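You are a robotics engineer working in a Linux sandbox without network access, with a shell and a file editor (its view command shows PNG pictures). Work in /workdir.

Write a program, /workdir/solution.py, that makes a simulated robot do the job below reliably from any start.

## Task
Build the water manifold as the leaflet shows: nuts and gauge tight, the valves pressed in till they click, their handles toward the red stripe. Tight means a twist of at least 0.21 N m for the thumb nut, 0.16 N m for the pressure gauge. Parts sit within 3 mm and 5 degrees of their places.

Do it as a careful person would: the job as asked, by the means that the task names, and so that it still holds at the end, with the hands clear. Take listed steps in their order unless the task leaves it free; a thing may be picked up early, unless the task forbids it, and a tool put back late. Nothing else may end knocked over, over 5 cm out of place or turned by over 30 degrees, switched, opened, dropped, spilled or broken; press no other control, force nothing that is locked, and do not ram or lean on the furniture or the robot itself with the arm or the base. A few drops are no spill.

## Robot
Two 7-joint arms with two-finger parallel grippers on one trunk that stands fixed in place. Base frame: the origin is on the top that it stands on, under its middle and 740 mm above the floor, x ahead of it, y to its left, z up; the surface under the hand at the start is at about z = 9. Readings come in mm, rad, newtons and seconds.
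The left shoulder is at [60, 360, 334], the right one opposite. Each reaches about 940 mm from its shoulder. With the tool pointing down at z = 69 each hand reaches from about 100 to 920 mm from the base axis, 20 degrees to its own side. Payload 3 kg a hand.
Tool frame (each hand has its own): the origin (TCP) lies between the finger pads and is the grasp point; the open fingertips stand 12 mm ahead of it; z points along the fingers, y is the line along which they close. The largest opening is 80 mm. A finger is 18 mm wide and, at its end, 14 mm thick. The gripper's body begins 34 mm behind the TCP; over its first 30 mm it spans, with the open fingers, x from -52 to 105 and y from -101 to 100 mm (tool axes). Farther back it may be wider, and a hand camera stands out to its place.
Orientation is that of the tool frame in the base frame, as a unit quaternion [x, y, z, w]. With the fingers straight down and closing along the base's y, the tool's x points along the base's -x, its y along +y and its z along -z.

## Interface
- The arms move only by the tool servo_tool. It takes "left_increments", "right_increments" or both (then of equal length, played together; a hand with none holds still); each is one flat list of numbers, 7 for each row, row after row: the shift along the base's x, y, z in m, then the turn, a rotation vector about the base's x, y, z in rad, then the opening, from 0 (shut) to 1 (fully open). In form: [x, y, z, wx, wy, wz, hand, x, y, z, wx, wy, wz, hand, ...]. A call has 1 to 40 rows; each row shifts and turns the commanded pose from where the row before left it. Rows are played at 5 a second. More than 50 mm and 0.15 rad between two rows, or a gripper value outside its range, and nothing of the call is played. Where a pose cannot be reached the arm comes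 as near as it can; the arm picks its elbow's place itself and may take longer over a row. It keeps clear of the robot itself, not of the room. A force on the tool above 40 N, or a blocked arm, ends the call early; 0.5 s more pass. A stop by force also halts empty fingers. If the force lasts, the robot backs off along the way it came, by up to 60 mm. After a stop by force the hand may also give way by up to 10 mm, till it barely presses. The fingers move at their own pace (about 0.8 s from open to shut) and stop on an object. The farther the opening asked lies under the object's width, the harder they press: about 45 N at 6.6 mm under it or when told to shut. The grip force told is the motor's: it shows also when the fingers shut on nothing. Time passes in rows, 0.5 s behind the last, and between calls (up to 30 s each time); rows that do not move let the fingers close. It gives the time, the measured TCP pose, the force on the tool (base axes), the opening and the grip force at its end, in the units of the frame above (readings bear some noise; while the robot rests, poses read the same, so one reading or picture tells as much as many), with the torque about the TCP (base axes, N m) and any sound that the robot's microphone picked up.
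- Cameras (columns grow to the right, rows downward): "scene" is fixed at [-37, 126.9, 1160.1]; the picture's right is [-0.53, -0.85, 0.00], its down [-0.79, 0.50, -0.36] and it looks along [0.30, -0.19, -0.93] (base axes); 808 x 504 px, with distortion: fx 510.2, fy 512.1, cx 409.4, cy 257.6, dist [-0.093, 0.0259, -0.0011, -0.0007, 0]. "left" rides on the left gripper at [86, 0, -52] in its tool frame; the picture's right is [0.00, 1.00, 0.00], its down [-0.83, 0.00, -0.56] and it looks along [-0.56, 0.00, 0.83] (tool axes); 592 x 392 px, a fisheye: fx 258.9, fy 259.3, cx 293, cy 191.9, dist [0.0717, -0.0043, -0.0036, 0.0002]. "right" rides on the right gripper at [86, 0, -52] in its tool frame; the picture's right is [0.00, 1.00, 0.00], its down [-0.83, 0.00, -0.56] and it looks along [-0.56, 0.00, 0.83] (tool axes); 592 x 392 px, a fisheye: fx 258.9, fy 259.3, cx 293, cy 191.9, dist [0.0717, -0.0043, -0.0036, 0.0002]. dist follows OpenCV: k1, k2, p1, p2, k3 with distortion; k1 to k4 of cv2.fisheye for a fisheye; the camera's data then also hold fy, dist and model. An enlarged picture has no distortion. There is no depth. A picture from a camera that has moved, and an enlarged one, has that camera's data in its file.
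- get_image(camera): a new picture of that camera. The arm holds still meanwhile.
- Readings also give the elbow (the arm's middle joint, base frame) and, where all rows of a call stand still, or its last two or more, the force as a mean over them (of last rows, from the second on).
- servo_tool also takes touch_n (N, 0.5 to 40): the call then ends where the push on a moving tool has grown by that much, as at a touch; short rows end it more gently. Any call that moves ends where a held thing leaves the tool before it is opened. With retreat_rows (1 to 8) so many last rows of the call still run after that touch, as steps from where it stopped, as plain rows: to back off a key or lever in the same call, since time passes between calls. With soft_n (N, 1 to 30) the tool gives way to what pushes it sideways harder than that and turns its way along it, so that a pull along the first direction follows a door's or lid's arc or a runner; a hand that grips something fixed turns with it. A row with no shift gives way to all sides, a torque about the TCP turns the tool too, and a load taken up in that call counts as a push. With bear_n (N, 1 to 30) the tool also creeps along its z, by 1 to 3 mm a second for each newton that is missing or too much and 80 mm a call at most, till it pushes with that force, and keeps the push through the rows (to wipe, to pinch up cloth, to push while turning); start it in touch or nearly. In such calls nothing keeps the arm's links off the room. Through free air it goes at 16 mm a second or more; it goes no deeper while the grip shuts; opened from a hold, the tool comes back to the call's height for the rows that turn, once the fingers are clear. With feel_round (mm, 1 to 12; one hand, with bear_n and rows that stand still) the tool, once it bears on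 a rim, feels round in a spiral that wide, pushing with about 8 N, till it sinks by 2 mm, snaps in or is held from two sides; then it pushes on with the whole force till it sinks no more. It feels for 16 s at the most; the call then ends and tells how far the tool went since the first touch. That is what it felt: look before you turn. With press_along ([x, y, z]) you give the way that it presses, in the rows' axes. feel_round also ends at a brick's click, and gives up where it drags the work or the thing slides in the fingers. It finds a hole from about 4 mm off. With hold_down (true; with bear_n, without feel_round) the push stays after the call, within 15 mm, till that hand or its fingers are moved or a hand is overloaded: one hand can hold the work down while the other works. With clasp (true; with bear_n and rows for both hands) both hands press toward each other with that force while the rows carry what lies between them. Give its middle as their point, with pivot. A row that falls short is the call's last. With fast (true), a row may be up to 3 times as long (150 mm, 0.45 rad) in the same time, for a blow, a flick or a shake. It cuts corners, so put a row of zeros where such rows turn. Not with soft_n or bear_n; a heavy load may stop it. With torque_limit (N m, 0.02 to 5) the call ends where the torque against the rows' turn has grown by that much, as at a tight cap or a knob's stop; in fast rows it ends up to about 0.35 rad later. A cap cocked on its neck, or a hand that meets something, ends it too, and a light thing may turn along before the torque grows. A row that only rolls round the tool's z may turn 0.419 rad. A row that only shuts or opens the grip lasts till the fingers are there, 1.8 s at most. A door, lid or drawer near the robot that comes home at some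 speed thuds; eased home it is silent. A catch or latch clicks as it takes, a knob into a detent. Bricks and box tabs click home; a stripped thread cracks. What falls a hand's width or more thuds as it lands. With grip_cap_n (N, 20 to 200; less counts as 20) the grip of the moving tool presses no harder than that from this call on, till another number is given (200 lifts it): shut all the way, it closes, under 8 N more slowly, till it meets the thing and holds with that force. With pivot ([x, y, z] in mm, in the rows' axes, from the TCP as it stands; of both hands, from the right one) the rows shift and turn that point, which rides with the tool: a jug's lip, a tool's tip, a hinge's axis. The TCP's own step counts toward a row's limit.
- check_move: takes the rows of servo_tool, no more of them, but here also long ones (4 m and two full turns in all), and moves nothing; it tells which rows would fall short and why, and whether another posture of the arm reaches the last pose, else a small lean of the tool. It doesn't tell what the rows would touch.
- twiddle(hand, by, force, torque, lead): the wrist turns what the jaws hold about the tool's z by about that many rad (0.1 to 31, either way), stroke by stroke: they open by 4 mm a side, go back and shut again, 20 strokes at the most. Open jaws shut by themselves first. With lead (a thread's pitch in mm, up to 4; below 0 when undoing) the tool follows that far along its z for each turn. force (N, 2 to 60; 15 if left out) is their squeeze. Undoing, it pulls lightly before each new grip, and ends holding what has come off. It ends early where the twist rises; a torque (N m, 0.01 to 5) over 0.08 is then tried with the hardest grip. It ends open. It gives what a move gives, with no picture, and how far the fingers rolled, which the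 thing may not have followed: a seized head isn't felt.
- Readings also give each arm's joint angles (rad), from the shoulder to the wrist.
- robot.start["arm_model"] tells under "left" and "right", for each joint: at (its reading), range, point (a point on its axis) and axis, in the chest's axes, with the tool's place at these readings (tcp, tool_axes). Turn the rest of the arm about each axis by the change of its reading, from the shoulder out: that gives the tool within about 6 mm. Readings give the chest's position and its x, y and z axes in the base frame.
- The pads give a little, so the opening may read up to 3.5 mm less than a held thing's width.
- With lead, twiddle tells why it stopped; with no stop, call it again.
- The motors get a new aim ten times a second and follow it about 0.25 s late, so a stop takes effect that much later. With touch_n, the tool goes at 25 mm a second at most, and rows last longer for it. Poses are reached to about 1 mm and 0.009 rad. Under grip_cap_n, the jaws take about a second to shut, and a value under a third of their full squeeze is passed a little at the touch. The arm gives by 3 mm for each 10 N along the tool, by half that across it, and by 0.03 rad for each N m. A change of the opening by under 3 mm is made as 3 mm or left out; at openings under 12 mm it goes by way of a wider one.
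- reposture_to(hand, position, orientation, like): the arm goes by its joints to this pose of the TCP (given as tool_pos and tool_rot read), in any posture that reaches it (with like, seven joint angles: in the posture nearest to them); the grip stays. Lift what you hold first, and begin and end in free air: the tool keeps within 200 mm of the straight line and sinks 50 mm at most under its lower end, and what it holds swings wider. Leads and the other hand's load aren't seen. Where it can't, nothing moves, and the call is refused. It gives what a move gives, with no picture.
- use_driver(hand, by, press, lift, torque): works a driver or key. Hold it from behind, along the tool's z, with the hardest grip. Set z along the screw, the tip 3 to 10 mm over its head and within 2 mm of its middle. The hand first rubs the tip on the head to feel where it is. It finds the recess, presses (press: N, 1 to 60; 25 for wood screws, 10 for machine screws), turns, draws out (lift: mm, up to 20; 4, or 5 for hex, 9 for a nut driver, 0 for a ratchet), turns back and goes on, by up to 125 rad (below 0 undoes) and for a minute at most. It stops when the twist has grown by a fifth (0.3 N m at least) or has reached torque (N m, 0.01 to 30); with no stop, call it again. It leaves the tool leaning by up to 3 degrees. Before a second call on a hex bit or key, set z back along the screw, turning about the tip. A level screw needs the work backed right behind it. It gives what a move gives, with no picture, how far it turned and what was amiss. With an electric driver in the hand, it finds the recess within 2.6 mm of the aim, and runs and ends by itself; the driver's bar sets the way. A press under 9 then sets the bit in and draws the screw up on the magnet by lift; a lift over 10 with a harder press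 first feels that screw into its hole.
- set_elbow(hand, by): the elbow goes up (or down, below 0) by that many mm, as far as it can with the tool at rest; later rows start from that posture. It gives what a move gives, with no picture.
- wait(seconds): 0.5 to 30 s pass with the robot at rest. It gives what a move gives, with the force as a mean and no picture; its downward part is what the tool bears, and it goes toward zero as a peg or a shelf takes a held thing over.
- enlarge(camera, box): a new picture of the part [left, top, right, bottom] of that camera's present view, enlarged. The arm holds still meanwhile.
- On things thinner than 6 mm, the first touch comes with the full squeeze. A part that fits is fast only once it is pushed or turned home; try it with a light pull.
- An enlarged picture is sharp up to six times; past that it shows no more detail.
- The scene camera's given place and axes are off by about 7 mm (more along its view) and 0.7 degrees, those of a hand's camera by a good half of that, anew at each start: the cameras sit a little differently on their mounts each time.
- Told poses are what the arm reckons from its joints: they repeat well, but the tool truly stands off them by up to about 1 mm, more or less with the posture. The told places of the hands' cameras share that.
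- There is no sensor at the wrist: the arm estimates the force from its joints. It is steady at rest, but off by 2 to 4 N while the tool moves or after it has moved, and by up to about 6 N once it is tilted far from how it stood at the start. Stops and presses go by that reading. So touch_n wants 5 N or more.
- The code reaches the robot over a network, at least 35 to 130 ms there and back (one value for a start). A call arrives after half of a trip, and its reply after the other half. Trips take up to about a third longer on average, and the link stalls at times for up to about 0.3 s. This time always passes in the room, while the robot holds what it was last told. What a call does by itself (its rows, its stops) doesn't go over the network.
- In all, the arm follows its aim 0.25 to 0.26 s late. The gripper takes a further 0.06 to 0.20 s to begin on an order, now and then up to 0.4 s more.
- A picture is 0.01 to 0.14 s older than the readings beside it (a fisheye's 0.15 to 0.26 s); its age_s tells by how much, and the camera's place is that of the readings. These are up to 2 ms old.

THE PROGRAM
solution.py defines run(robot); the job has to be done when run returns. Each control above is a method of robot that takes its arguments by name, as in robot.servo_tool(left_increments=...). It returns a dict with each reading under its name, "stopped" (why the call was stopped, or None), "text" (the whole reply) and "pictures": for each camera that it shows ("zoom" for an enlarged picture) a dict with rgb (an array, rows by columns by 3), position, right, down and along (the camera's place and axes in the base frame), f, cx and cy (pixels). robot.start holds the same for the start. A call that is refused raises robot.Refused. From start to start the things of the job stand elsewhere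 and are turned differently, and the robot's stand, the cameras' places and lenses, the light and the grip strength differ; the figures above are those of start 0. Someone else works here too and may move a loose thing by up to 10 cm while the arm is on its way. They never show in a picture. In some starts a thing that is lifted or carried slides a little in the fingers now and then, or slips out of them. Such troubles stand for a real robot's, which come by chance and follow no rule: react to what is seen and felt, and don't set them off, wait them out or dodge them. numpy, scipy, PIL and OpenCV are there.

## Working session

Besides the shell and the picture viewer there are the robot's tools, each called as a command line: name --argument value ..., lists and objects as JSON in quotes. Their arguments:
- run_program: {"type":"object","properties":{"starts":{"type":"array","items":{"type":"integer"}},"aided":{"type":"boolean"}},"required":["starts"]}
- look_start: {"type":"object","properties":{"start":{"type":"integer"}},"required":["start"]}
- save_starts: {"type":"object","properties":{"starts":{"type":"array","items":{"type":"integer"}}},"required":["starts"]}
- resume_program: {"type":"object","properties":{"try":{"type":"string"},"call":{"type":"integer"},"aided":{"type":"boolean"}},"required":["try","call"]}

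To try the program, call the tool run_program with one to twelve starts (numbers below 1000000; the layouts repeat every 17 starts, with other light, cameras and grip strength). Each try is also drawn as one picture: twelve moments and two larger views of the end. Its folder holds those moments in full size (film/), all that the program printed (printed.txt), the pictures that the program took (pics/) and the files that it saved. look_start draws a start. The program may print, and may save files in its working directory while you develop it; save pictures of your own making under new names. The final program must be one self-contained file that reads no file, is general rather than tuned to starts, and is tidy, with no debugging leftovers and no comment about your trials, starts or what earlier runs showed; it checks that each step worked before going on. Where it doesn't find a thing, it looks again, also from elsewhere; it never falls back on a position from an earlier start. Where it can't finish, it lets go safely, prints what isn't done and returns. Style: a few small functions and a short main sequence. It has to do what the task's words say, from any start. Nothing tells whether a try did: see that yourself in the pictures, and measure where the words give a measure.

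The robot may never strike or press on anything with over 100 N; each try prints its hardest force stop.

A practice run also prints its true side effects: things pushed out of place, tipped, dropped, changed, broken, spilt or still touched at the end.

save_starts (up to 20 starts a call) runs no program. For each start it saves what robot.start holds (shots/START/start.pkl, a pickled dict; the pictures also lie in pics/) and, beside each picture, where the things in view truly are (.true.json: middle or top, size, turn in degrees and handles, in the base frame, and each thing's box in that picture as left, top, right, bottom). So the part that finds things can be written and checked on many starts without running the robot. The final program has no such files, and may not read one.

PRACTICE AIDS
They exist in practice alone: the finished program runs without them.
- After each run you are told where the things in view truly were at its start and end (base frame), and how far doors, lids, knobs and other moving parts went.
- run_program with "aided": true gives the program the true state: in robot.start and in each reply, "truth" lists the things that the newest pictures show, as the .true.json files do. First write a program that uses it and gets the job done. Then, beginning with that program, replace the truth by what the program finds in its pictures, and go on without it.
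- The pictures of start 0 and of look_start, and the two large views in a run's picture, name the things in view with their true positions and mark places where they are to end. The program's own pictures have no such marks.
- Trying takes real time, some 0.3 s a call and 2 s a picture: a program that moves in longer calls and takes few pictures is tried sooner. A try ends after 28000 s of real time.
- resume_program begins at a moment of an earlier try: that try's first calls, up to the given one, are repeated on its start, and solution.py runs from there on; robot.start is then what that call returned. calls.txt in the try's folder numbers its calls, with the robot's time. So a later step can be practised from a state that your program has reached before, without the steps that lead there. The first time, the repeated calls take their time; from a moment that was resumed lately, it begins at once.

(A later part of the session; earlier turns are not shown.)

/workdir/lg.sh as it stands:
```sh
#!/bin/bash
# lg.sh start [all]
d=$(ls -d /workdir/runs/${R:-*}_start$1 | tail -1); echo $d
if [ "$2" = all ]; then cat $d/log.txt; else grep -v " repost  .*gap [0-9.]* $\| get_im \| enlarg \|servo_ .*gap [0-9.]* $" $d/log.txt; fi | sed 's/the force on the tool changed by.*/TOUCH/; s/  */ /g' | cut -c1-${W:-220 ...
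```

```bash
cd /workdir && cat src/main.py src/find.py devlog.py torq.py
```

```text
# ---------------------------------------------------------------- putting parts in

PITCH = 1.5
SEATED = np.diag([.3, .3, .3, .05, .05, .3])
LOOKS_SEATED = np.array([3.5, 2.6, 0.045])


@dataclasses.dataclass
class Step:
    """One part to put in: its seat on its base, how high over it the part enters and rests, and what makes it fast."""
    name: str
    base: str
    seat: np.ndarray
    enters: float
    rests: float = 0
    fasten: object = None


def back_out(arm, why):
    """Lift the held part off its place and tell the trouble."""
    arm.slide(arm.load.kind.hover @ arm.T, touch_n=15)
    raise Trouble(f"the {arm.load.kind.name} {why}")


def aim(cell, arm, base, seat):
    """See the held part and its place in the same picture; the tool's pose with the part seated."""
    view = measure_hold(cell, arm)
    if not arm.sure:
        back_out(arm, "has slid in the fingers")
    others = [thing for thing in cell.things() if thing[1] is not base.T] + [(arm.load.kind.shape, arm.T @ inv(arm.hold))]
    place, fits = base.kind.fit([view], base.T, others, np.diag([.1, .1, .02, .002, .002, .005]), (3, 2, 1.2))
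    note("aim", (place @ seat - base.T @ seat)[:3, 3], "q %.2f" % fits)
    return place @ seat @ arm.hold


def put_in(cell, arm, base, step):
    """Bring the held part over its place and lower it till it rests there; the tool's pose with the part seated."""
    kind = arm.load.kind
    _, (k,), (q,) = placings(cell, arm, kind, base.T @ step.seat @ kind.turns, arm.hold[None], [arm.gap])
    seat = step.seat @ kind.turns[k]
    travel(cell, arm, q)
    for height in (step.enters + 10, step.enters + 3):
        seated = aim(cell, arm, base, seat)
        arm.slide(shift(z=height) @ seated, 4, touch_n=8)
    arm.slide(shift(z=step.rests - 3) @ seated, 2, touch_n=6)
    note("left", (arm.T - seated)[:3, 3])
    if (arm.T - seated)[2, 3] > step.rests + 2.5:
        arm.play((0, 0, 0), (0, 0, 0), 3, bear_n=8, feel_round=3, press_along=[0, 0, -1])
        note("left after feeling", (arm.T - seated)[:3, 3])
    if (arm.T - seated)[2, 3] > step.rests + 2.5 or arm.gap < arm.width - 4:
        back_out(arm, "does not go in")
    return seated


def swivel(arm, angle, **guards):
    """Turn the held part about its own upright axis, as far as the wrist allows."""
    limits = arm.q[6] - np.array([arm.chain.low[6] + 0.1, arm.chain.high[6] - 0.1])
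    angle = np.clip(angle, *sorted(limits * (arm.chain.axis[6] @ arm.chain.tool[:3, 2])))
    offset = (arm.T @ inv(arm.hold) - arm.T)[:3, 3] * [1, 1, 0]
    arm.play((0, 0, 0), Z * angle / 22, 22, pivot=offset.tolist(), **guards)


def catch_thread(arm):
    """Turn the part under a light push, see by a pull that it has caught, and centre the open hand on it."""
    axis = (arm.T @ inv(arm.hold))[:3, 3]
    swivel(arm, -2.4, bear_n=6, torque_limit=0.2)
    started = arm.T
    reply = arm.slide(shift(z=6) @ started, 0.6, touch_n=9)
    note("pull", reply["stopped"], (arm.T - started)[:3, 3])
    if (arm.T - started)[2, 3] > 3:
        back_out(arm, "has not caught its thread")
    arm.slide(started, 1, touch_n=6)
    arm.grip(arm.width + 8)
    arm.slide(pose((*axis[:2], arm.T[2, 3]), Z * heading(arm.T[:3, 1])) @ spin(Z, -np.pi / 2) @ DOWN, 1, touch_n=8)


def screw(torque, arm, seated):
    """Turn the part down on its thread till it is tight."""
    catch_thread(arm)
    for _ in range(6):
        if (left := (arm.T - seated)[2, 3]) > -4.5:
            reply = arm.call("twiddle", hand=arm.name, by=float(np.clip(4.5 * left, 8, 28)), lead=0.9 * PITCH, torque=torque)
            note("left", (arm.T - seated)[:3, 3])
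            if "twist" in (reply["stopped"] or ""):
                return True
    return False


def press(arm, seated):
    """Push the part home till it clicks."""
    for force in (30, 37):
        if not arm.load.clicked:
            arm.slide(shift(z=-15) @ seated, 1, touch_n=force)
            note("left", (arm.T - seated)[:3, 3])
    return arm.load.clicked or (arm.T - seated)[2, 3] < 3


def square_up(part, goals):
    """Take a part to stand upright over the nearest goal, and square unless it is plainly turned; that goal and turn."""
    goal = min(goals, key=lambda goal: apart(goal, part.T)[1])
    off = inv(goal) @ part.T
    turn = heading(off[:3, 0]) if off[0, 0] < 0.95 else 0
    part.T = goal @ pose(Z * max(0, off[2, 3]), Z * turn)
    return goal, turn


def make_fast(arm, step, seated):
    """Fasten the held part where it needs that, and let go of it."""
    arm.load.fast = not step.fasten or step.fasten(arm, seated)
    arm.load.step = step
    let_go(arm, TIGHT + 1)


def grip_again(cell, part, goals):
    """Grip a part that stands in its place, turn it square and fasten it anew."""
    step, (goal, turn), part.tries = part.step, square_up(part, goals), part.tries + 1
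    arm, k = approach(cell, [way for way in pickings(cell, part, goals) if part.kind.grasps[way[1], 2, 2] < -0.96])
    note("again", part.kind.name, arm.name, arm.opening, part.kind.grasps[k][:3, 3], part.kind.grasps[k][:3, 2], turn)
    grasp(arm, part, k)
    if turn:
        swivel(arm, -turn, touch_n=20)
    make_fast(arm, step, pose(goal[:3, 3], (arm.T @ inv(arm.hold))[:3, :3]) @ arm.hold)


def deviation(cell, part, goals):
    """How far pictures from two sides show the part aside of its goal, above it (mm) and turned (rad), even half round."""
    kind, (goal, _) = part.kind, square_up(part, goals)
    cell.arms[0].rest()
    views = [cell.look(arm) for arm in cell.arms if norm(arm.T[:3, 3] - part.middle) < 130]
    views = look_about(cell, part.middle, 180 + kind.radius / 2, *views)
    mask_known(views, [])
    fits = [kind.fit(views, part.T @ spin(Z, yaw), cell.things(part), SEATED, (5, 3, 2, 1.2))
            for yaw in ((0, np.pi) if len(goals) == 1 else (0,))]
    part.T, quality = max(fits, key=lambda found: found[1] + kind.share(views, found[0]))
    note("sits", part.kind.name, (part.T - goal)[:3, 3], np.degrees(rotvec(part.T @ inv(goal))), "q %.2f" % quality, err(cell, part.kind, part.T))
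    off = (part.T - goal)[:3, 3]
    return np.array([norm(off[:2]), off[2], apart(part.T, goal)[1]] if quality > 0.35 else [np.inf] * 3)


def install(cell, step):
    """Put a part in unless one stands there, and see that it is fast and sits; if it doesn't, mend that and tell the trouble."""
    kind = kinds()[step.name]
    base = next((part for part in cell.parts if part.kind.name == step.base), cell.plate)
    goals = base.T @ step.seat @ kind.turns
    if not any(part.step is step for part in cell.parts):
        arm = fetch(cell, kind, goals)
        make_fast(arm, step, put_in(cell, arm, base, step))
    part = next(part for part in cell.parts if part.step is step)
    off = deviation(cell, part, goals)
    if not part.fast or (off > LOOKS_SEATED * (1 + min(part.doubts, 3) / 5)).any():
        part.doubts += 1
        if step.fasten and (part.fast or off.max() < 12):
            grip_again(cell, part, goals)
        else:
            part.step = None
        raise Trouble(f"the {kind.name} did not sit in its place")


STEPS = [Step("blue bar", "plate", shift(45, 0, 26.2), 18), Step("red bar", "plate", shift(-45, 0, 26.2), 18),
         *(Step("strap", "plate", shift(0, y, 47.2), 24) for y in STUDS),
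         *(Step("nut", "plate", shift(0, y, 64), 16, 8, functools.partial(screw, 0.33)) for y in STUDS),
         Step("gauge", "blue bar", shift(0, GAUGE_PORT, 37.8), 8, 4.5, functools.partial(screw, 0.27)),
         *(Step(f"{colour} valve", f"{colour} bar", pose((0, y, 30.8), Z * np.pi), 15, 7, press)
           for colour in ("blue", "red") for y in PORTS)]


def persist(cell, action, *arguments):
    """Try an action till it works, fifteen times at most."""
    for arm in cell.arms:
        arm.chain.shunned.clear()
    for attempt in range(15):
        try:
            return action(cell, *arguments)
        except Trouble as trouble:
            print(f"Trouble: {trouble}")
            note("TROUBLE", trouble)
            with contextlib.suppress(Trouble):
                recover(cell, keep=attempt % 3 < 2)
    raise Trouble("given up")


def run(robot):
    cell, todo = Cell(robot), list(STEPS)
    cell.start = robot.start
    with contextlib.suppress(Trouble):
        survey(cell)
        seek_missing(cell, cell.plate.T[:3, 3])
        while todo:
            save(cell, "s%d" % (13 - len(todo)))
            persist(cell, install, todo[0])
            todo.pop(0)
    for arm in cell.arms:
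        with contextlib.suppress(Trouble):
            recover(cell, keep=False)
        with contextlib.suppress(Trouble):
            if arm.load:
                set_down(arm)
            park(cell, arm, [cell.other(arm).q])
    print("Not done: " + ", ".join(step.name for step in todo) if todo else "The manifold is built.")
    final(cell)


# ---------------------------------------------------------------- finding things


def mask_known(views, things):
    """Let the pictures speak only of what the things do not explain."""
    for view in views:
        view.maps = colour_maps(view) * ~covered(view, things + view.robot)


def rest_poses(kind, places):
    """The ways a part can lie with its main piece over each of the places."""
    poses = []
    for up in kind.ups:
        tilt = pose(turn=Rotation.align_vectors([Z], [up])[0].as_matrix())
        middle, lowest = apply(tilt, kind.heart), apply(tilt, kind.corners)[:, 2].min()
        poses += [spin(Z, k * np.pi / 12) @ shift(-middle[0], -middle[1], -lowest) @ tilt for k in range(24)]
    return (np.array([pose(place) for place in places])[:, None] @ poses).reshape(-1, 4, 4)


def best_poses(looks, views, poses, slack):
    """The three best matches that differ, from the given beginnings."""
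    return looks.distinct(views, looks.climb(views, looks.distinct(views, poses, 14), slack), 3)


def grid(middle, reach, step):
    xs, ys = (np.arange(-r, r + 1, step) for r in reach)
    return np.stack(np.broadcast_arrays(xs[:, None], ys, 0), -1) + np.multiply(middle, (1, 1, 0))


def find_fixture(looks, views, middle, reach):
    """The pose of something large that stands about square to the robot."""
    poses = np.array([pose(place, Z * angle) for place in grid(middle, reach, 20).reshape(-1, 3)
                      for angle in np.radians(np.arange(-30, 31, 10))])
    T = best_poses(looks, views, poses, LEVEL)[0]
    return T if looks.share(views, T) > 0.2 else None


def likely_places(colour, views, middle, reach):
    """Places about which the pictures show most of a colour; pale things may have brass on them."""
    points, layers = grid(middle, reach, 4), [COLOURS.index(c) for c in (colour, "brass" if colour == "pale" else colour)]
    votes = np.zeros(points.shape[:2])
    for height in (14, 32, 60):
        total, weight = np.zeros((2, *points.shape[:2]))
        for view in views:
            pixels = view.project(points + Z * height)
            value = view.sample(view.maps[..., layers].max(2), pixels) * view.inside(pixels)
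            nearness = (300 / norm(points - view.T[:3, 3], axis=2)) ** 4
            total, weight = total + value * nearness, weight + (value != 0) * nearness
        shown = ndimage.gaussian_filter(np.maximum(total / (weight + 0.03), 0), 3.3)
        votes = np.maximum(votes, shown - 0.7 * ndimage.gaussian_filter(shown, 10) - height / 1000)
    peaks = (votes == ndimage.maximum_filter(votes, 7)) & (votes > 0.08)
    return points[peaks][np.argsort(-votes[peaks])]


def search(kind, views, others, places, *known):
    """The pose of the part of a kind that matches best about one of the places, or None."""
    def judged(T, slack):
        near = sorted(views, key=lambda view: -kind.match([view], T[None])[0][0])[:3]
        T, quality = kind.fit(near, T, others, slack, (5, 3, 2))
        unlikely = 0.2 * (slack is FREE) + max(0, abs(gaps(kind.shape, T, others)[0]) - 3) / 25
        return kind.share(views, T) + quality - unlikely, T

    floors = [(solids[:1], T) for solids, T in others if solids is TABLE or solids is BLOCK or solids is PLATE]
    places = places * [1, 1, 0] + 300 * Z
    places[:, 2] -= first_hit(floors, places, np.tile(-Z, (len(places), 1)))[0]
    poses = best_poses(kind, views, np.array([*rest_poses(kind, places), *known]), LEVEL)
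    found = [judged(T, LEVEL) for T in poses]
    if max(score for score, _ in found) < 1.3:
        turns = [pose(turn=R) @ pose(-kind.heart) for R in Rotation.random(500, random_state=2).as_matrix()]
        middles = np.array([pose(apply(poses[0], kind.heart) * [1, 1, 0] + Z * height) for height in (20, 35, 50, 75)])
        found += [judged(T, FREE) for T in best_poses(kind, views, (middles[:, None] @ turns).reshape(-1, 4, 4), FREE)]
    score, T = max(found, key=lambda pair: pair[0])
    note("search", kind.name, apply(T, kind.centre), T[2, :3], "score %.2f" % score, err(None, kind, T))
    return T if score > 0.68 else None


def find_plate(cell):
    looks = Looks(PLATE, 14)
    for arm, place in zip([*cell.arms, cell.arms[0]], [(340, 40, 0), (340, -200, 0), (340, 300, 0)]):
        view = cell.look(go_look(cell, [arm], place, 420, (0.1,)))
        mask_known([view], cell.fixtures)
        if (T := find_fixture(looks, [view], (330, 30, 0), (140, 440))) is not None:
            cell.plate = Part(Looks(PLATE, 6), looks.fit([view], T, [], LEVEL, (10, 6, 4))[0])
            cell.fixtures += [(PLATE, cell.plate.T), (WALLS, cell.plate.T)]
            cell.unseen.pop()
            return
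    raise Trouble("the mounting plate is not to be seen")


def calibrate(cell, arm):
    """Learn from pictures of the plate how the hand's camera sits on its mount, and where the plate is."""
    plate, views = cell.plate, []
    for y, distance, lean in ((0, 330, 0.0), (-70, 240, 0.45), (70, 250, 0.5), (-30, 260, 0.25)):
        def unlike_before(tools, ways):
            return 8 * (1 - ways[:, 2]) + sum(2 * np.maximum(0, tools[:, :3, 0] @ view.tool[:3, 0])
                                              + 2 * ways @ unit(view.T[:3, 3] - plate.T[:3, 3]) for view in views)

        with contextlib.suppress(Trouble):
            go_look(cell, [arm], apply(plate.T, (0, y, 30)), distance, (lean, lean + 0.3, lean + 0.55), unlike_before)
            views.append(cell.look(arm, apply(plate.T, list(itertools.product((-92, 92), (-150, 150), (18, 60))))))
    if len(views) < 2:
        raise Trouble(f"the {arm.name} camera cannot be brought to the plate")

    def state(x):
        return pose(x[:3] / 3, x[3:6] / 1500), plate.kind.moved(plate.T, LEVEL @ x[6:])

    def misfits(x):
        mount, T = state(x)
        return np.concatenate([misfit(view, found, T, view.told @ mount) for view, found in zip(views, edges)])

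    x = np.zeros(12)
    for reach in (20, 14, 10, 7, 7, 4, 4, 2, 1.2):
        edges = [find_edges(view, PLATE, state(x)[1], view.robot, reach, 3) for view in views]
        x = robust_fit(misfits, x, np.concatenate([found[3] for found in edges]), reach)
        for view in views:
            view.T = view.told @ state(x)[0]
    note("calib", arm.name, len(views), x[:3] / 3, np.degrees(x[3:6] / 1500), state(x)[1][:3, 3], np.median(np.abs(misfits(x))))
    if np.median(np.abs(misfits(x))) > 0.7:
        raise Trouble(f"the pictures of the {arm.name} camera do not fit the plate")
    arm.mount, plate.T[:] = state(x)


def overview(cell, offset=(0, 0)):
    """Pictures of the whole bench."""
    views = []
    for x, y in ((-110, -450), (170, -450), (170, -150), (-110, -150), (-110, 150), (170, 150), (170, 450), (-110, 450)):
        with contextlib.suppress(Trouble):
            place = apply(cell.plate.T, (x + offset[0], y + offset[1], 0))
            views.append(cell.look(go_look(cell, cell.arms, place, 380, (0.0, 0.3, 0.55), lambda _, ways: 18 * (1 - ways[:, 2]))))
    return views


def find_parts(cell, views, middle, reach):
    """Seek the parts whose place is not known."""
    mask_known(views, cell.things())
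    for part in cell.parts:
        if part.T is None and len(places := likely_places(part.kind.colour, views, middle, reach)[:24]):
            part.T = search(part.kind, views, cell.things(), places)
            for view in views if part.T is not None else []:
                view.maps *= ~covered(view, [(part.kind.shape, part.T)])


def survey(cell):
    """Find the plate, what stands about it, and the parts."""
    persist(cell, find_plate)
    for arm in cell.arms:
        persist(cell, calibrate, arm)
    views = overview(cell)
    mask_known(views, cell.things())
    for shape, step, place, reach in ((BLOCK, 14, (60, -340, 0), (80, 80)), (LEAFLET, 24, (260, 0, 0), (100, 160))):
        looks = Looks(shape, step)
        if (T := find_fixture(looks, views, apply(cell.plate.T, place), reach)) is None:
            raise Trouble("the parts' block or the leaflet is not to be seen")
        cell.fixtures.append((shape, looks.fit(views, T, cell.things(), LEVEL, (10, 5, 3))[0]))
        note("fixture", (inv(cell.plate.T) @ cell.fixtures[-1][1])[:3, 3], np.degrees(rotvec(cell.fixtures[-1][1])))
    cell.unseen.clear()
    cell.parts = [Part(kinds()[name]) for name, count in COUNTS.items() for _ in range(count)]
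    find_parts(cell, views, apply(cell.plate.T, (40, 0, 0)), (340, 720))


COUNTS = {"red bar": 1, "blue bar": 1, "red valve": 3, "blue valve": 3, "strap": 2, "gauge": 1, "nut": 2}


# ==== dev
import pickle,time,os
np.set_printoptions(precision=2,suppress=True,linewidth=200)
_LOG=open('log.txt','w'); _N=[0]; _T0=time.time(); _VIEWS=[]; _TR=[]
def note(*a):
    print('  #',*a,file=_LOG,flush=True)
_call=Arm.call
def _logged(self,control,**k):
    try: r=_call(self,control,**k)
    except Trouble as e:
        print('REFUSED',self.name,e,file=_LOG,flush=True); raise
    _N[0]+=1
    if control=='check_move':
        if 'short' in r['text']: print('CHECK',r['text'][:150],file=_LOG,flush=True)
    elif control not in('wait',):
        extra={a:b for a,b in k.items() if 'increments' not in a and a not in('position','orientation','like','hand','camera')}
        inc=k.get(self.name+'_increments')
        known=('time_s','left_','right_','chest','left ','right ','stops so far','truth')
        txt=' | '.join(l[:230] for l in r['text'].split('\n') if l and not l.startswith(known)) if control not in('get_image','enlarge') else len(_VIEWS)
        print(_N[0],'%.0fs/%.0f'%(self.readings['time_s'],time.time()-_T0),self.name[0].upper(),control[:6],extra or '',('d=%s'%(np.array(inc[:3])*len(inc)/7*1000)) if inc else '',self.T[:3,3],'F',self.read('contact_force'),'gap',self.gap,txt,file=_LOG,flush=True)
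    return r
Arm.call=_logged
_look=Cell.look
def _look2(self,arm,points=None):
    v=_look(self,arm,points); pic=list(arm.readings['pictures'].values())[0]
    _VIEWS.append(1)
    tr=arm.readings.get('truth'); _TR[:]=[tr]+_TR[:8]
    pickle.dump(dict(truth=tr,pic=pic,h=arm.name,mount=arm.mount,tool=v.tool,gap=arm.gap,q=[a.q for a in self.arms],gaps=[a.gap for a in self.arms],hold=arm.hold if arm.load else None,load=arm.load and arm.load.kind.name,
       plate=self.plate and self.plate.T,parts=[(p.kind.name,p.T,bool(p.step)) for p in self.parts]),open('v%03d.pkl'%(len(_VIEWS)-1),'wb'))
    return v
Cell.look=_look2
def save(cell,name):
    ix=lambda p:None if p is None else cell.parts.index(p)
    S=dict(n=_N[0],plate=cell.plate.T,fix=[T for _,T in cell.fixtures[-2:]],parts=[(p.kind.name,p.T,bool(p.step)) for p in cell.parts],arms=[(a.mount,a.opening,ix(a.load),a.hold,a.camera) for a in cell.arms],start={k:v for k,v in cell.start.items()} if name=='s0' else None)
    pickle.dump(S,open(name+'.pkl','wb')); print('SAVED',name,'call',_N[0],file=_LOG,flush=True)
def restore(robot,path):
    S=pickle.load(open(path,'rb')); S['start']=pickle.load(open(os.path.dirname(path)+'/s0.pkl','rb'))['start']; now=robot.start; _N[0]=S['n']
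    class R:
        start=S['start']
        def __getattr__(s,k): return getattr(robot,k)
    cell=Cell(R()); cell.start=S['start']; cell.arms[0].readings.update(now)
    cell.plate=Part(Looks(PLATE,6),S['plate']); cell.unseen.clear()
    cell.fixtures+=[(PLATE,cell.plate.T),(WALLS,cell.plate.T),(BLOCK,S['fix'][0]),(LEAFLET,S['fix'][1])]
    for n,T,pl in S['parts']:
        cell.parts.append(Part(kinds()[n],T)); cell.parts[-1].step=pl
    for a,(m,o,l,h,c) in zip(cell.arms,S['arms']): a.mount,a.opening,a.load,a.hold=m,o,None if l is None else cell.parts[l],h
    return cell
def truth(cell,word):
    for t in cell.arms[0].readings.get('truth') or []:
        if word in str(t.get('name')): note('TRUTH',{k:v for k,v in t.items() if k not in ('box','boxes')})

_NAMES={'red bar':'hot water manifold','blue bar':'cold water manifold','red valve':'hot outlet valve','blue valve':'cold outlet valve','nut':'thumb nut','gauge':'pressure gauge','strap':'clamp strap'}
def err(cell,kind,T):
    c=apply(T,kind.centre); best=None
    for tr in _TR:
        ts=[t for t in tr or [] if t['name']==_NAMES[kind.name]]
        if ts:
            t=min(ts,key=lambda t:np.linalg.norm(c-t['centre']))
            if best is None or np.linalg.norm(c-t['centre'])<np.linalg.norm(c-best['centre'])-30: best=t
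    if best is None: return ''
    return 'ERR %s tilt %.0f/%s'%(np.round(c-best['centre'],1),np.degrees(np.arccos(np.clip(T[2,2],-1,1))),best.get('tilt'))
def final(cell):
        r=cell.arms[0].call('get_image',camera='scene'); tr=r.get('truth') or []
        for t in tr: note('END',t['name'],apply(inv(cell.plate.T),t['centre']).round(1),t['yaw'],t.get('tilt'))
_SW=[]; _swing=Arm.swing; _ARMS=[]
_cinit=Cell.__init__
def _cinit2(self,robot):
    _cinit(self,robot); _ARMS[:]=self.arms
Cell.__init__=_cinit2
def _swing2(self,q):
    o=_ARMS[self is _ARMS[0]]
    d=dict(arm=self.name,q0=self.q,q1=np.array(q),oq=o.q,gap=self.gap,ogap=o.gap,load=self.load and self.load.kind.name,hold=self.hold if self.load else None,n=_N[0],ok=False)
    try:
        r=_swing(self,q); d['ok']=r is not False; d['q2']=self.q; return r
    finally:
        _SW.append(d)
        with open('swings.pkl','ab') as f: pickle.dump(d,f)
Arm.swing=_swing2
def which(robot,run='022'):
    import glob
    for p in sorted(glob.glob(f'/workdir/runs/{run}_start*/s0.pkl')):
        S=pickle.load(open(p,'rb'))
        if np.allclose(S['start']['left_tool_pos'],robot.start['left_tool_pos']) and np.allclose(S['start']['right_tool_pos'],robot.start['right_tool_pos']): return p

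_final=final
def final(cell):
    _final(cell)
    for part in cell.parts:
        if part.step and part.kind.name in ('nut','gauge'):
            with contextlib.suppress(Trouble):
                goals=part.T@part.kind.turns
                arm,k=approach(cell,[w for w in pickings(cell,part,goals) if part.kind.grasps[w[1],2,2]<-0.96])
                grasp(arm,part,k); arm.rest(); t0=arm.read('torque')[2]; a0=arm.T; out=[]
                for i in range(10):
                    arm.play((0,0,0),Z*0.012,1); arm.rest()
                    out.append('%.3f:%.2f'%(rotvec(arm.T@inv(a0))[2],arm.read('torque')[2]-t0))
                note('BREAK',part.kind.name,*out)
                st=next(s for s in STEPS if s.name==part.kind.name); let_go(arm,7); part.step=st
```

```bash
cd /workdir && R=030 W=200 ./lg.sh 94 all | sed -n '/^165 /,/^262 /p'
```

```text
165 344s/766 L servo_ d=[0. 0. 0.] [277.9 677. 42.5] F [-0.5 -0.9 1.7] gap 29.2 
166 345s/768 L servo_ {'touch_n': 15} d=[ 0. 0. 15.] [277.8 677. 57.8] F [-1.4 -0.1 -1.6] gap 29.2 
167 350s/775 L servo_ {'touch_n': 20} d=[ 20.92 -2.27 123.62] [299.3 675.1 180.9] F [-2.7 0.7 -1.2] gap 29.2 
169 352s/777 L get_im [299.1 675. 180.5] F [-2.6 0.7 -1.2] gap 29.2 40
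 # hold red bar [-0.03 0.23 0.05] [-0.02 -0.04 0.17] q 0.17 ERR [-3.5 0.9 11.4] tilt 0/21
 # slid? [-12.28 0.23 -1.82] [ 0.08 -21.01 -0.5 ] q 0.87 score 0.59 ERR [0.7 0.2 0.8] tilt 21/21
 # meet 29 [ 0. 66. 20.] [ 0. 0. -1.] [[ 0.53 -0.29 -0.8 ]
 [428.98 -66.97 211.64]]
170 364s/816 R servo_ d=[0. 0. 0.] [ 365.9 -103.6 398. ] F [-0.2 1.1 0.2] gap 41.0 
171 366s/819 R repost [ 458. -360.7 397.7] F [-0.4 0.7 -1.1] gap 41.0 
172 371s/834 L repost [535.1 423.6 226.2] F [ 0.2 0. -3.1] gap 29.2 
173 374s/837 L repost [358.7 50.1 233.7] F [ 0.7 -0.4 -3.9] gap 29.2 
174 375s/839 L repost [429.5 -66.5 212.2] F [-1.1 1.7 -2.3] gap 29.2 
175 380s/844 R repost [ 491.5 -143.1 222.1] F [ 0. -1. -0.2] gap 41.0 
177 380s/846 R enlarg {'box': [225, 0, 340, 328]} [ 491.4 -143.2 222.2] F [-0.1 -1.1 -0.1] gap 41.0 41
179 382s/849 L get_im [429.4 -66.5 211.6] F [-0.4 1.7 -2.6] gap 29.2 42
 # hold red bar [-0.21 -0.46 0.58] [ 0.08 -0.18 -0.27] q 0.66 ERR [-1.3 -0.6 0.6] tilt 22/22
 # taker sees [-0.36 0.31 -0.08] [ 0.03 -0.04 0.16] q 0.90 ERR [-0.7 -0.5 0.5] tilt 22/22
180 384s/853 R servo_ {'touch_n': 8} d=[ 1.95 16.58 -37.4 ] [ 492.7 -127.4 184.2] F [-0.3 -0.4 -0.3] gap 41.0 
181 386s/855 R servo_ {'touch_n': 8} d=[ 0.53 8.35 -17.91] [ 493.6 -118.7 166.2] F [-0.2 -1. -0.2] gap 41.0 
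182 387s/857 R servo_ d=[0. 0. 0.] [ 493.6 -118.7 166.2] F [-0.5 -1. -0.1] gap 30.0 
183 389s/860 L servo_ d=[0. 0. 0.] [429.4 -66.5 211.5] F [-0.5 2. -0.6] gap 41.2 
184 390s/861 L servo_ d=[-31.88 17.12 47.86] [423.8 -63.7 219.1] F [-1.2 1. -1. ] gap 41.2 
186 391s/863 R get_im [ 493.6 -118.7 165.7] F [-0.3 -0.9 0.1] gap 30.0 43
 # hold red bar [0.01 0.03 0.01] [0. 0.03 0.04] q 0.74 ERR [-0.6 -0.2 -0.3] tilt 22/22
187 394s/867 L repost [495.5 -9.2 235.2] F [-0.1 1.6 -1.2] gap 41.2 stopped (right hand): the force on the tool passed its limit at 52 N (the readings are from after the stop); the commanded pose is n
188 396s/870 L servo_ {'touch_n': 12} d=[ 0. 0. 50.] [494.9 -9.6 265. ] F [-0.6 1.1 -2.7] gap 41.2 
189 399s/877 L repost [415.7 706.6 265.5] F [-0.1 -1. 2.4] gap 41.2 
190 401s/880 L repost [196.8 814. 474.3] F [-0.5 0. 0.5] gap 41.2 
191 409s/908 R repost [354.1 215. 188.1] F [-0.2 -0.9 -1.8] gap 25.8 
REFUSED right the red bar has slipped out
 # TROUBLE the red bar has slipped out
192 412s/912 R servo_ d=[0. 0. 0.] [295.1 374.7 186.2] F [-0.4 0.7 0.2] gap 0.0 
193 415s/915 R servo_ {'touch_n': 15} d=[ 0. 0. 60.] [294.5 374.5 246.5] F [ 0.2 0.5 -0.5] gap 0.0 
194 417s/916 R servo_ d=[0. 0. 0.] [294.4 374.5 246.4] F [ 0.2 0.8 -0.3] gap 79.5 
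195 418s/919 R repost [472.9 297.2 324.2] F [-0.1 1.1 -0.4] gap 79.5 
196 420s/920 L repost [344.5 738.8 473.9] F [-1.7 0.1 0.4] gap 41.2 
197 422s/922 R repost [284.2 348.2 250.9] F [ 0.4 -1.1 -0.6] gap 79.5 
199 423s/923 R get_im [284.7 348. 250.9] F [ 0.2 -1.4 -0.5] gap 79.5 44
200 426s/927 R repost [362.9 293. 228.9] F [-0.5 -0.1 0.7] gap 79.5 
202 427s/928 R get_im [362.8 293. 228.8] F [-0.6 -0.1 0.6] gap 79.5 45
 # search red bar [304.03 253.16 36.31] [ 1. -0. 0.] score 0.75 ERR [ -6. -22.8 -8.7] tilt 90/135
203 436s/947 L repost [405.9 684.8 474.6] F [-3.4 1.5 0.1] gap 41.2 
204 437s/948 R repost [273.1 256.3 254.3] F [ 1.7 1.6 -0.7] gap 79.5 
206 438s/950 R get_im [272.8 256.1 254.1] F [ 1.5 1.6 -0.9] gap 79.5 46
207 441s/953 R repost [273. 172.1 238.4] F [0.1 0.2 0.8] gap 79.5 
209 442s/954 R get_im [272.9 172.2 238.4] F [0.1 0.3 0.8] gap 79.5 47
 # search red bar [297. 250.88 55.61] [-0.71 -0.03 0.7 ] score 1.07 ERR [-13. -25.1 10.6] tilt 46/135
 # search strap [487.49 343.92 8.32] [ 0. -0. 1.] score 1.41 ERR [-0.5 0.9 -0.7] tilt 0/0
 # search gauge [202.45 111.32 16.94] [-0.03 -0.7 0.71] score 1.13 ERR [ 0.5 0.3 -1.1] tilt 45/46
 # TROUBLE no way was found
210 458s/981 R repost [ 434.5 -224.1 397.9] F [-0.8 0.5 -0.9] gap 79.5 
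211 461s/983 L repost [319.6 596.9 356.3] F [-0.7 1.4 0.8] gap 41.2 
212 463s/985 L repost [315.4 226.2 272.8] F [ 1.3 -0.3 -0.3] gap 41.2 
214 464s/987 L get_im [315.5 226.5 272.9] F [ 1.2 -0.2 -0.3] gap 41.2 48
215 468s/991 L repost [129.1 753.2 397.5] F [-1.1 -0.4 -2.3] gap 41.2 
216 470s/993 R repost [305.2 164.4 257.9] F [ 0.2 -1.1 -0.1] gap 79.5 
218 471s/995 R get_im [305.2 164.3 257.8] F [ 0. -1.1 -0.2] gap 79.5 49
 # search red bar [307.34 276.65 56.77] [-0.55 0.03 0.84] score 1.14 ERR [-2.7 0.6 11.8] tilt 33/135
 # search strap [486.98 343.13 8.38] [0. 0. 1.] score 1.35 ERR [-1. 0.1 -0.6] tilt 0/0
 # search gauge [200.95 111.54 16.93] [-0.03 -0.7 0.71] score 0.95 ERR [-1. 0.5 -1.1] tilt 45/46
 # TROUBLE no way was found
219 486s/1026 L repost [453.1 428.5 398.5] F [-1.4 0.8 0.9] gap 41.2 
220 488s/1028 R repost [275.8 281.2 274.6] F [ 2.2 0.9 -0.3] gap 79.5 
222 489s/1030 R get_im [275.9 281.1 274.9] F [ 2.5 0.9 -0.1] gap 79.5 50
223 491s/1032 R repost [317.5 264.4 265. ] F [1. 1.1 0.5] gap 79.5 
224 492s/1033 R repost [429.3 210. 343.5] F [ 0.1 0.8 -0.7] gap 79.5 
225 495s/1036 L repost [129.2 752.7 397.6] F [-1.1 -0.2 1.9] gap 41.2 
226 497s/1038 R repost [314.7 189.7 259.3] F [-0.3 -0.1 0.4] gap 79.5 
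228 498s/1040 R get_im [314.8 189.7 259.1] F [-0.2 -0.1 0.4] gap 79.5 51
 # search red bar [307.87 276.05 56.77] [-0.55 0.03 0.84] score 1.25 ERR [-2.1 0.1 11.8] tilt 33/135
 # search strap [487.79 344.08 8.58] [0. 0. 1.] score 1.42 ERR [-0.2 1.1 -0.4] tilt 0/0
 # TROUBLE no way was found
229 510s/1056 L repost [453.1 429. 397.8] F [ 1.3 -0.4 0.1] gap 41.2 
230 512s/1057 R repost [277.3 282.8 274.5] F [ 2. 0.7 -0.6] gap 79.5 
232 513s/1060 R get_im [277.2 282.7 274.5] F [ 1.9 0.7 -0.4] gap 79.5 52
233 516s/1063 R repost [315.2 138.1 271.8] F [1.6 1.1 0.2] gap 79.5 
234 517s/1064 R repost [431. 211. 341.] F [0.2 0.8 0.5] gap 79.5 
235 520s/1067 L repost [337.2 728.2 457.6] F [-0.4 0.8 -0.4] gap 41.2 
236 523s/1069 L repost [343.6 739.3 473.7] F [ 0. 0. -0.3] gap 41.2 
237 526s/1071 R repost [270.7 196.7 258.4] F [ 0.4 -0.3 0.2] gap 79.5 
239 527s/1073 R get_im [271.1 196.6 258.5] F [ 0.3 -0.4 0.2] gap 79.5 53
 # search red bar [308.18 275.52 56.78] [-0.55 0.03 0.84] score 1.34 ERR [-1.8 -0.5 11.8] tilt 33/135
 # search strap [487.71 344.05 8.43] [0. 0. 1.] score 1.28 ERR [-0.3 1.1 -0.6] tilt 0/0
 # TROUBLE no way was found
240 538s/1090 R repost [ 405. -160.7 397.9] F [ 0.4 0. -0.2] gap 79.5 
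241 541s/1093 L repost [391.8 375.1 287.3] F [0. 0.5 2.1] gap 41.2 
242 542s/1095 L repost [333.3 257.8 274.4] F [ 0. -0.6 1.2] gap 41.2 
244 544s/1096 L get_im [333.3 257.9 274. ] F [ 0. -0.7 1.2] gap 41.2 54
245 548s/1101 L repost [332.6 455. 402.1] F [-0.6 -0.5 1.8] gap 41.2 
246 549s/1102 L repost [344.3 739.5 474.1] F [-0.5 -0.5 -0.8] gap 41.2 
247 551s/1104 R repost [287.2 190.8 258.5] F [ 0.2 -0.2 0.1] gap 79.5 
249 552s/1105 R get_im [287.4 190.6 258.8] F [-0.1 0. 0.2] gap 79.5 55
 # search red bar [307.76 275.8 56.78] [-0.55 0.03 0.84] score 1.32 ERR [-2.2 -0.2 11.8] tilt 33/135
 # search strap [486.43 342.84 8.35] [ 0. -0. 1.] score 1.21 ERR [-1.6 -0.2 -0.7] tilt 0/0
 # TROUBLE no way was found
250 561s/1118 R repost [ 405.2 -160.6 398. ] F [ 0.1 0.7 -0.8] gap 79.5 
251 564s/1121 L repost [417.5 503.6 371.6] F [-0.1 1.5 1.5] gap 41.2 
252 566s/1122 L repost [329.6 255.4 273.7] F [-0.3 1.6 1.3] gap 41.2 
254 567s/1124 L get_im [330.4 255.2 274.4] F [-0.8 0.6 0.7] gap 41.2 56
255 571s/1127 L repost [129.1 753.5 398.1] F [-0.1 -0.8 0.9] gap 41.2 
256 573s/1129 R repost [326.2 190.6 259.1] F [ 0.4 0.8 -0.1] gap 79.5 
258 574s/1131 R get_im [326.2 190.5 259.1] F [ 0.3 0.6 -0.2] gap 79.5 57
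 # search red bar [307.03 276.12 56.79] [-0.55 0.03 0.84] score 1.33 ERR [-3. 0.1 11.8] tilt 33/135
 # search strap [487.28 343.62 8.2 ] [ 0. -0. 1.] score 1.35 ERR [-0.7 0.6 -0.8] tilt 0/0
 # TROUBLE no way was found
259 585s/1146 L repost [116.1 831. 474.3] F [ 0.3 -0.1 -0.1] gap 41.2 
260 588s/1149 L repost [405.3 685. 473.9] F [ 0.5 0.6 -0.8] gap 41.2 
261 590s/1150 R repost [275.7 274. 274.9] F [1.6 0.2 0.2] gap 79.5 
263 591s/1152 R get_im [275.7 273.8 274.9] F [1.4 0.2 0.4] gap 79.5 58
264 594s/1154 R repost [310.7 189.1 258.8] F [ 0.4 0.8 -0.3] gap 79.5 
266 595s/1156 R get_im [310.4 189.3 258.8] F [ 0.4 0.8 -0.3] gap 79.5 59
 # search red bar [307.63 276.35 56.8 ] [-0.55 0.03 0.84] score 1.26 ERR [-2.4 0.3 11.8] tilt 33/135
 # search strap [487.74 344.35 8.2 ] [ 0. -0. 1.] score 1.29 ERR [-0.3 1.4 -0.8] tilt 0/0
 # TROUBLE no way was found
267 608s/1176 R repost [ 405. -160.8 398.2] F [ 0. 0.3 -0.3] gap 79.5 
268 610s/1178 L repost [473.2 432. 260.8] F [-1.7 1.2 1.3] gap 41.2 
269 612s/1180 L repost [331.6 257.9 273.9] F [ 1.4 -0.3 0.2] gap 41.2 
271 613s/1181 L get_im [331.8 257.8 274. ] F [ 1.4 -0.2 0.5] gap 41.2 60
272 617s/1185 L repost [429.8 458.9 313.7] F [-1. -0.3 0.6] gap 41.2 
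273 618s/1186 L repost [343.6 740.2 474.1] F [-0.8 1. 0.1] gap 41.2 
274 620s/1188 R repost [293.7 190.4 258.6] F [ 0.3 -0.1 0.2] gap 79.5 
276 621s/1189 R get_im [293.9 190.2 258.8] F [ 0.4 -0.1 0.1] gap 79.5 61
 # search red bar [307.63 275.87 56.79] [-0.55 0.03 0.84] score 1.34 ERR [-2.4 -0.1 11.8] tilt 33/135
 # search strap [486.52 342.75 8.26] [0. 0. 1.] score 1.23 ERR [-1.5 -0.3 -0.7] tilt 0/0
 # TROUBLE no way was found
277 632s/1204 R repost [ 405.5 -161. 397.8] F [-0.1 1.2 0. ] gap 79.5 
278 634s/1207 L repost [398.3 510.5 284. ] F [-0.3 1.7 1.1] gap 41.2 
279 636s/1209 L repost [334.5 260.7 273.7] F [0.8 0.8 1.3] gap 41.2 
281 637s/1210 L get_im [334.8 261.1 273.7] F [0.9 0.6 1.6] gap 41.2 62
282 641s/1215 L repost [129.4 753.6 397.8] F [ 1.2 0.1 -0.2] gap 41.2 
283 643s/1217 R repost [310.1 189.2 258.3] F [ 0.4 -0.9 0.2] gap 79.5 
285 644s/1218 R get_im [310.3 189. 258.7] F [ 0.4 -1. 0.1] gap 79.5 63
 # search red bar [307.32 275.81 56.79] [-0.55 0.03 0.84] score 1.36 ERR [-2.7 -0.2 11.8] tilt 33/135
 # search strap [486.76 342.94 8.41] [-0. -0. 1.] score 1.25 ERR [-1.2 -0.1 -0.6] tilt 0/0
 # TROUBLE no way was found
286 657s/1241 L repost [116.6 831.4 474.1] F [-0.5 -1.1 -1.6] gap 41.2 
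287 658s/1242 L repost [274.5 783.2 473.8] F [-0.7 0.3 -0.1] gap 41.2 
288 660s/1244 R repost [285.8 298.8 275.3] F [ 1.4 0.8 -1.1] gap 79.5 
290 661s/1246 R get_im [286. 298.8 275.4] F [ 1.2 0.8 -1. ] gap 79.5 64
291 663s/1248 R repost [443.6 224.7 345.9] F [ 1.3 1.7 -0.7] gap 79.5 
292 666s/1251 L repost [221.2 470.8 641.7] F [0.7 0.1 0.2] gap 41.2 
293 668s/1253 L repost [248.6 201.4 622.5] F [-0.5 2.4 0. ] gap 41.2 
294 670s/1255 R repost [431.7 137.3 292.7] F [0.4 1. 0.6] gap 79.5 
295 672s/1256 R repost [242.9 217.3 259.2] F [ 0.1 0. -0.7] gap 79.5 
297 673s/1258 R get_im [242.8 217.3 259.1] F [ 0.2 0.1 -0.7] gap 79.5 65
 # search red bar [308.93 275.14 56.79] [-0.55 0.03 0.84] score 1.27 ERR [-1.1 -0.9 11.8] tilt 33/135
 # search strap [488.18 343.58 8.38] [0. 0. 1.] score 1.24 ERR [ 0.2 0.6 -0.6] tilt 0/0
 # TROUBLE no way was found
298 686s/1281 R repost [ 466.7 -191.5 343.5] F [0. 0.8 0.5] gap 79.5 
299 688s/1283 R repost [ 406.1 -161. 398.4] F [0. 0.7 0.2] gap 79.5 
300 690s/1284 L repost [336.6 263.3 273.9] F [-0.1 -0.8 0.6] gap 41.2 
302 691s/1286 L get_im [336.6 263.3 274.1] F [-0.3 -1. 0.4] gap 41.2 66
303 694s/1292 L repost [398.5 570.2 366.8] F [-1.1 -0.7 0.1] gap 41.2 
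304 697s/1294 L repost [343.6 739.5 473.9] F [-0.2 -0.7 -0.6] gap 41.2 
305 699s/1296 R repost [290.7 189.7 258.6] F [-0.2 0.1 -0.5] gap 79.5 
307 700s/1298 R get_im [291.1 189.6 259. ] F [-0.2 0.1 -0.4] gap 79.5 67
 # search red bar [307.6 275.63 56.8 ] [-0.55 0.03 0.84] score 1.39 ERR [-2.4 -0.4 11.8] tilt 33/135
 # search strap [486.3 342.68 8.45] [0. 0. 1.] score 1.23 ERR [-1.7 -0.3 -0.6] tilt 0/0
 # TROUBLE no way was found
308 710s/1317 R repost [ 365.6 -104.1 398.2] F [-0.4 0.8 1.2] gap 79.5 
309 713s/1319 L repost [418.7 500.5 378.2] F [-1.4 0.5 0.2] gap 41.2 
310 715s/1321 L repost [335.3 263.2 274.2] F [ 1.5 -0.1 2.4] gap 41.2 
312 716s/1322 L get_im [335.5 263.3 274.5] F [ 1.3 -0.1 2.4] gap 41.2 68
313 719s/1326 L repost [299. 450.6 464.4] F [-1.7 0.1 0.4] gap 41.2 
314 721s/1328 L repost [343.9 740.3 473.7] F [-1.2 -0.7 -1. ] gap 41.2 
315 722s/1330 R repost [286.5 191.2 258.7] F [ 1.3 -0.1 -0.5] gap 79.5 
317 724s/1333 R get_im [286.5 190.9 258.8] F [ 1.4 0.1 -0.7] gap 79.5 69
 # search red bar [307.67 275.74 56.81] [-0.55 0.03 0.84] score 1.34 ERR [-2.3 -0.3 11.8] tilt 33/135
 # search strap [486.08 342.53 8.6 ] [0. 0. 1.] score 1.18 ERR [-1.9 -0.5 -0.4] tilt 0/0
 # TROUBLE no way was found
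318 734s/1357 R repost [ 366.1 -103.9 398.1] F [0.3 0.8 0.9] gap 79.5 
319 737s/1360 L repost [327.1 498.7 369.4] F [-2. 1.5 1.8] gap 41.2 
320 738s/1361 L repost [336.9 267.6 273.6] F [-0.3 -0.4 1.3] gap 41.2 
322 740s/1363 L get_im [337. 267.8 273.7] F [-0.3 -0.5 1.3] gap 41.2 70
323 744s/1367 L repost [ 59.7 759.5 398.3] F [ 0.1 -1.4 0.2] gap 41.2 
324 746s/1369 R repost [329.6 191.6 258.8] F [ 0.8 -0.9 0.9] gap 79.5 
326 747s/1370 R get_im [329.7 191.4 259.1] F [ 0.9 -0.8 0.8] gap 79.5 71
 # search red bar [307.05 275.57 56.82] [-0.55 0.03 0.84] score 1.36 ERR [-2.9 -0.4 11.8] tilt 33/135
 # search strap [487.22 342.93 8.19] [ 0. -0. 1.] score 1.30 ERR [-0.8 -0.1 -0.8] tilt 0/0
 # TROUBLE no way was found
327 756s/1382 L repost [452.5 429.1 397.7] F [-0.6 -0.2 -1.1] gap 41.2 
328 758s/1383 R repost [276. 281.4 274.6] F [1.2 0.3 0.1] gap 79.5 
330 759s/1385 R get_im [276.5 281. 274.6] F [1.5 0.5 0.4] gap 79.5 72
331 761s/1388 R repost [301.5 271.5 281.8] F [ 0.7 0.4 -0.2] gap 79.5 
332 762s/1389 R repost [459.5 152.6 275.1] F [ 1.1 0.8 -1.5] gap 79.5 
333 763s/1390 R repost [430.1 210. 342.7] F [ 1.5 0.4 -0.5] gap 79.5 
334 766s/1392 L repost [332.2 692.5 432.5] F [-0.2 0.1 -1.3] gap 41.2 
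335 768s/1394 L repost [344. 739.2 473.8] F [-0.3 1. -0.3] gap 41.2 
336 771s/1396 R repost [280.7 192.5 258.5] F [0.3 0.1 1. ] gap 79.5 
338 772s/1397 R get_im [280.9 192.6 258.6] F [0.3 0.2 0.9] gap 79.5 73
 # search red bar [308.2 275.89 56.83] [-0.55 0.03 0.84] score 1.34 ERR [-1.8 -0.1 11.8] tilt 33/135
 # search strap [488.06 344.14 8.09] [-0. -0. 1.] score 1.32 ERR [ 0.1 1.1 -0.9] tilt 0/0
 # TROUBLE no way was found
339 781s/1411 R repost [ 366.3 -103.6 397.7] F [0.3 0.9 0.3] gap 79.5 
340 781s/1412 L get_im [344.3 738.9 473.8] F [-0.3 1.8 -0.4] gap 41.2 74
 # END hot water manifold [-29.8 -34.4 45.3] -95.0 135
 # END cold water manifold [45.2 12.5 49.2] -90.0 0
 # END clamp strap [173.4 448.4 8.6] -23.0 0
 # END clamp strap [148.2 32.4 9.2] -168.0 0
 # END hot outlet valve [ 243. -381.6 12.9] -4.0 91
 # END hot outlet valve [ 177.1 -137.6 12.5] 166.0 91
 # END hot outlet valve [-177. -417.4 12.8] 98.0 91
 # END cold outlet valve [-225.9 -271.4 12.6] -84.0 91
 # END cold outlet valve [ 187. -508.6 13. ] -63.0 91
 # END cold outlet valve [-154.9 -319.4 12.7] 71.0 91
 # END thumb nut [ 129.1 -301.5 30.7] -91.0 0
 # END thumb nut [ 42. -403.5 30.8] -110.0 0
 # END pressure gauge [-137.9 -199.4 18.5] 56.0 46
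```

```bash
cd /workdir && ls runs/030_start94 | head -30; ls runs/030_start94/film; ls runs/030_start94/pics | tail -10
```

```text
calls.txt
film
film.png
log.txt
pics
printed.txt
s0.pkl
s1.pkl
solution.py
swings.pkl
v000.pkl
v001.pkl
v002.pkl
v003.pkl
v004.pkl
v005.pkl
v006.pkl
v007.pkl
v008.pkl
v009.pkl
v010.pkl
v011.pkl
v012.pkl
v013.pkl
v014.pkl
v015.pkl
v016.pkl
v017.pkl
v018.pkl
v019.pkl
00_0s.png
01_25s.png
02_54s.png
03_79s.png
04_135s.png
05_175s.png
06_251s.png
07_324s.png
08_409s.png
09_513s.png
10_686s.png
11_781s.png
367_left.json
367_left.png
371_right.json
371_right.png
375_right.json
375_right.png
384_right.json
384_right.png
386_scene.json
386_scene.png
```

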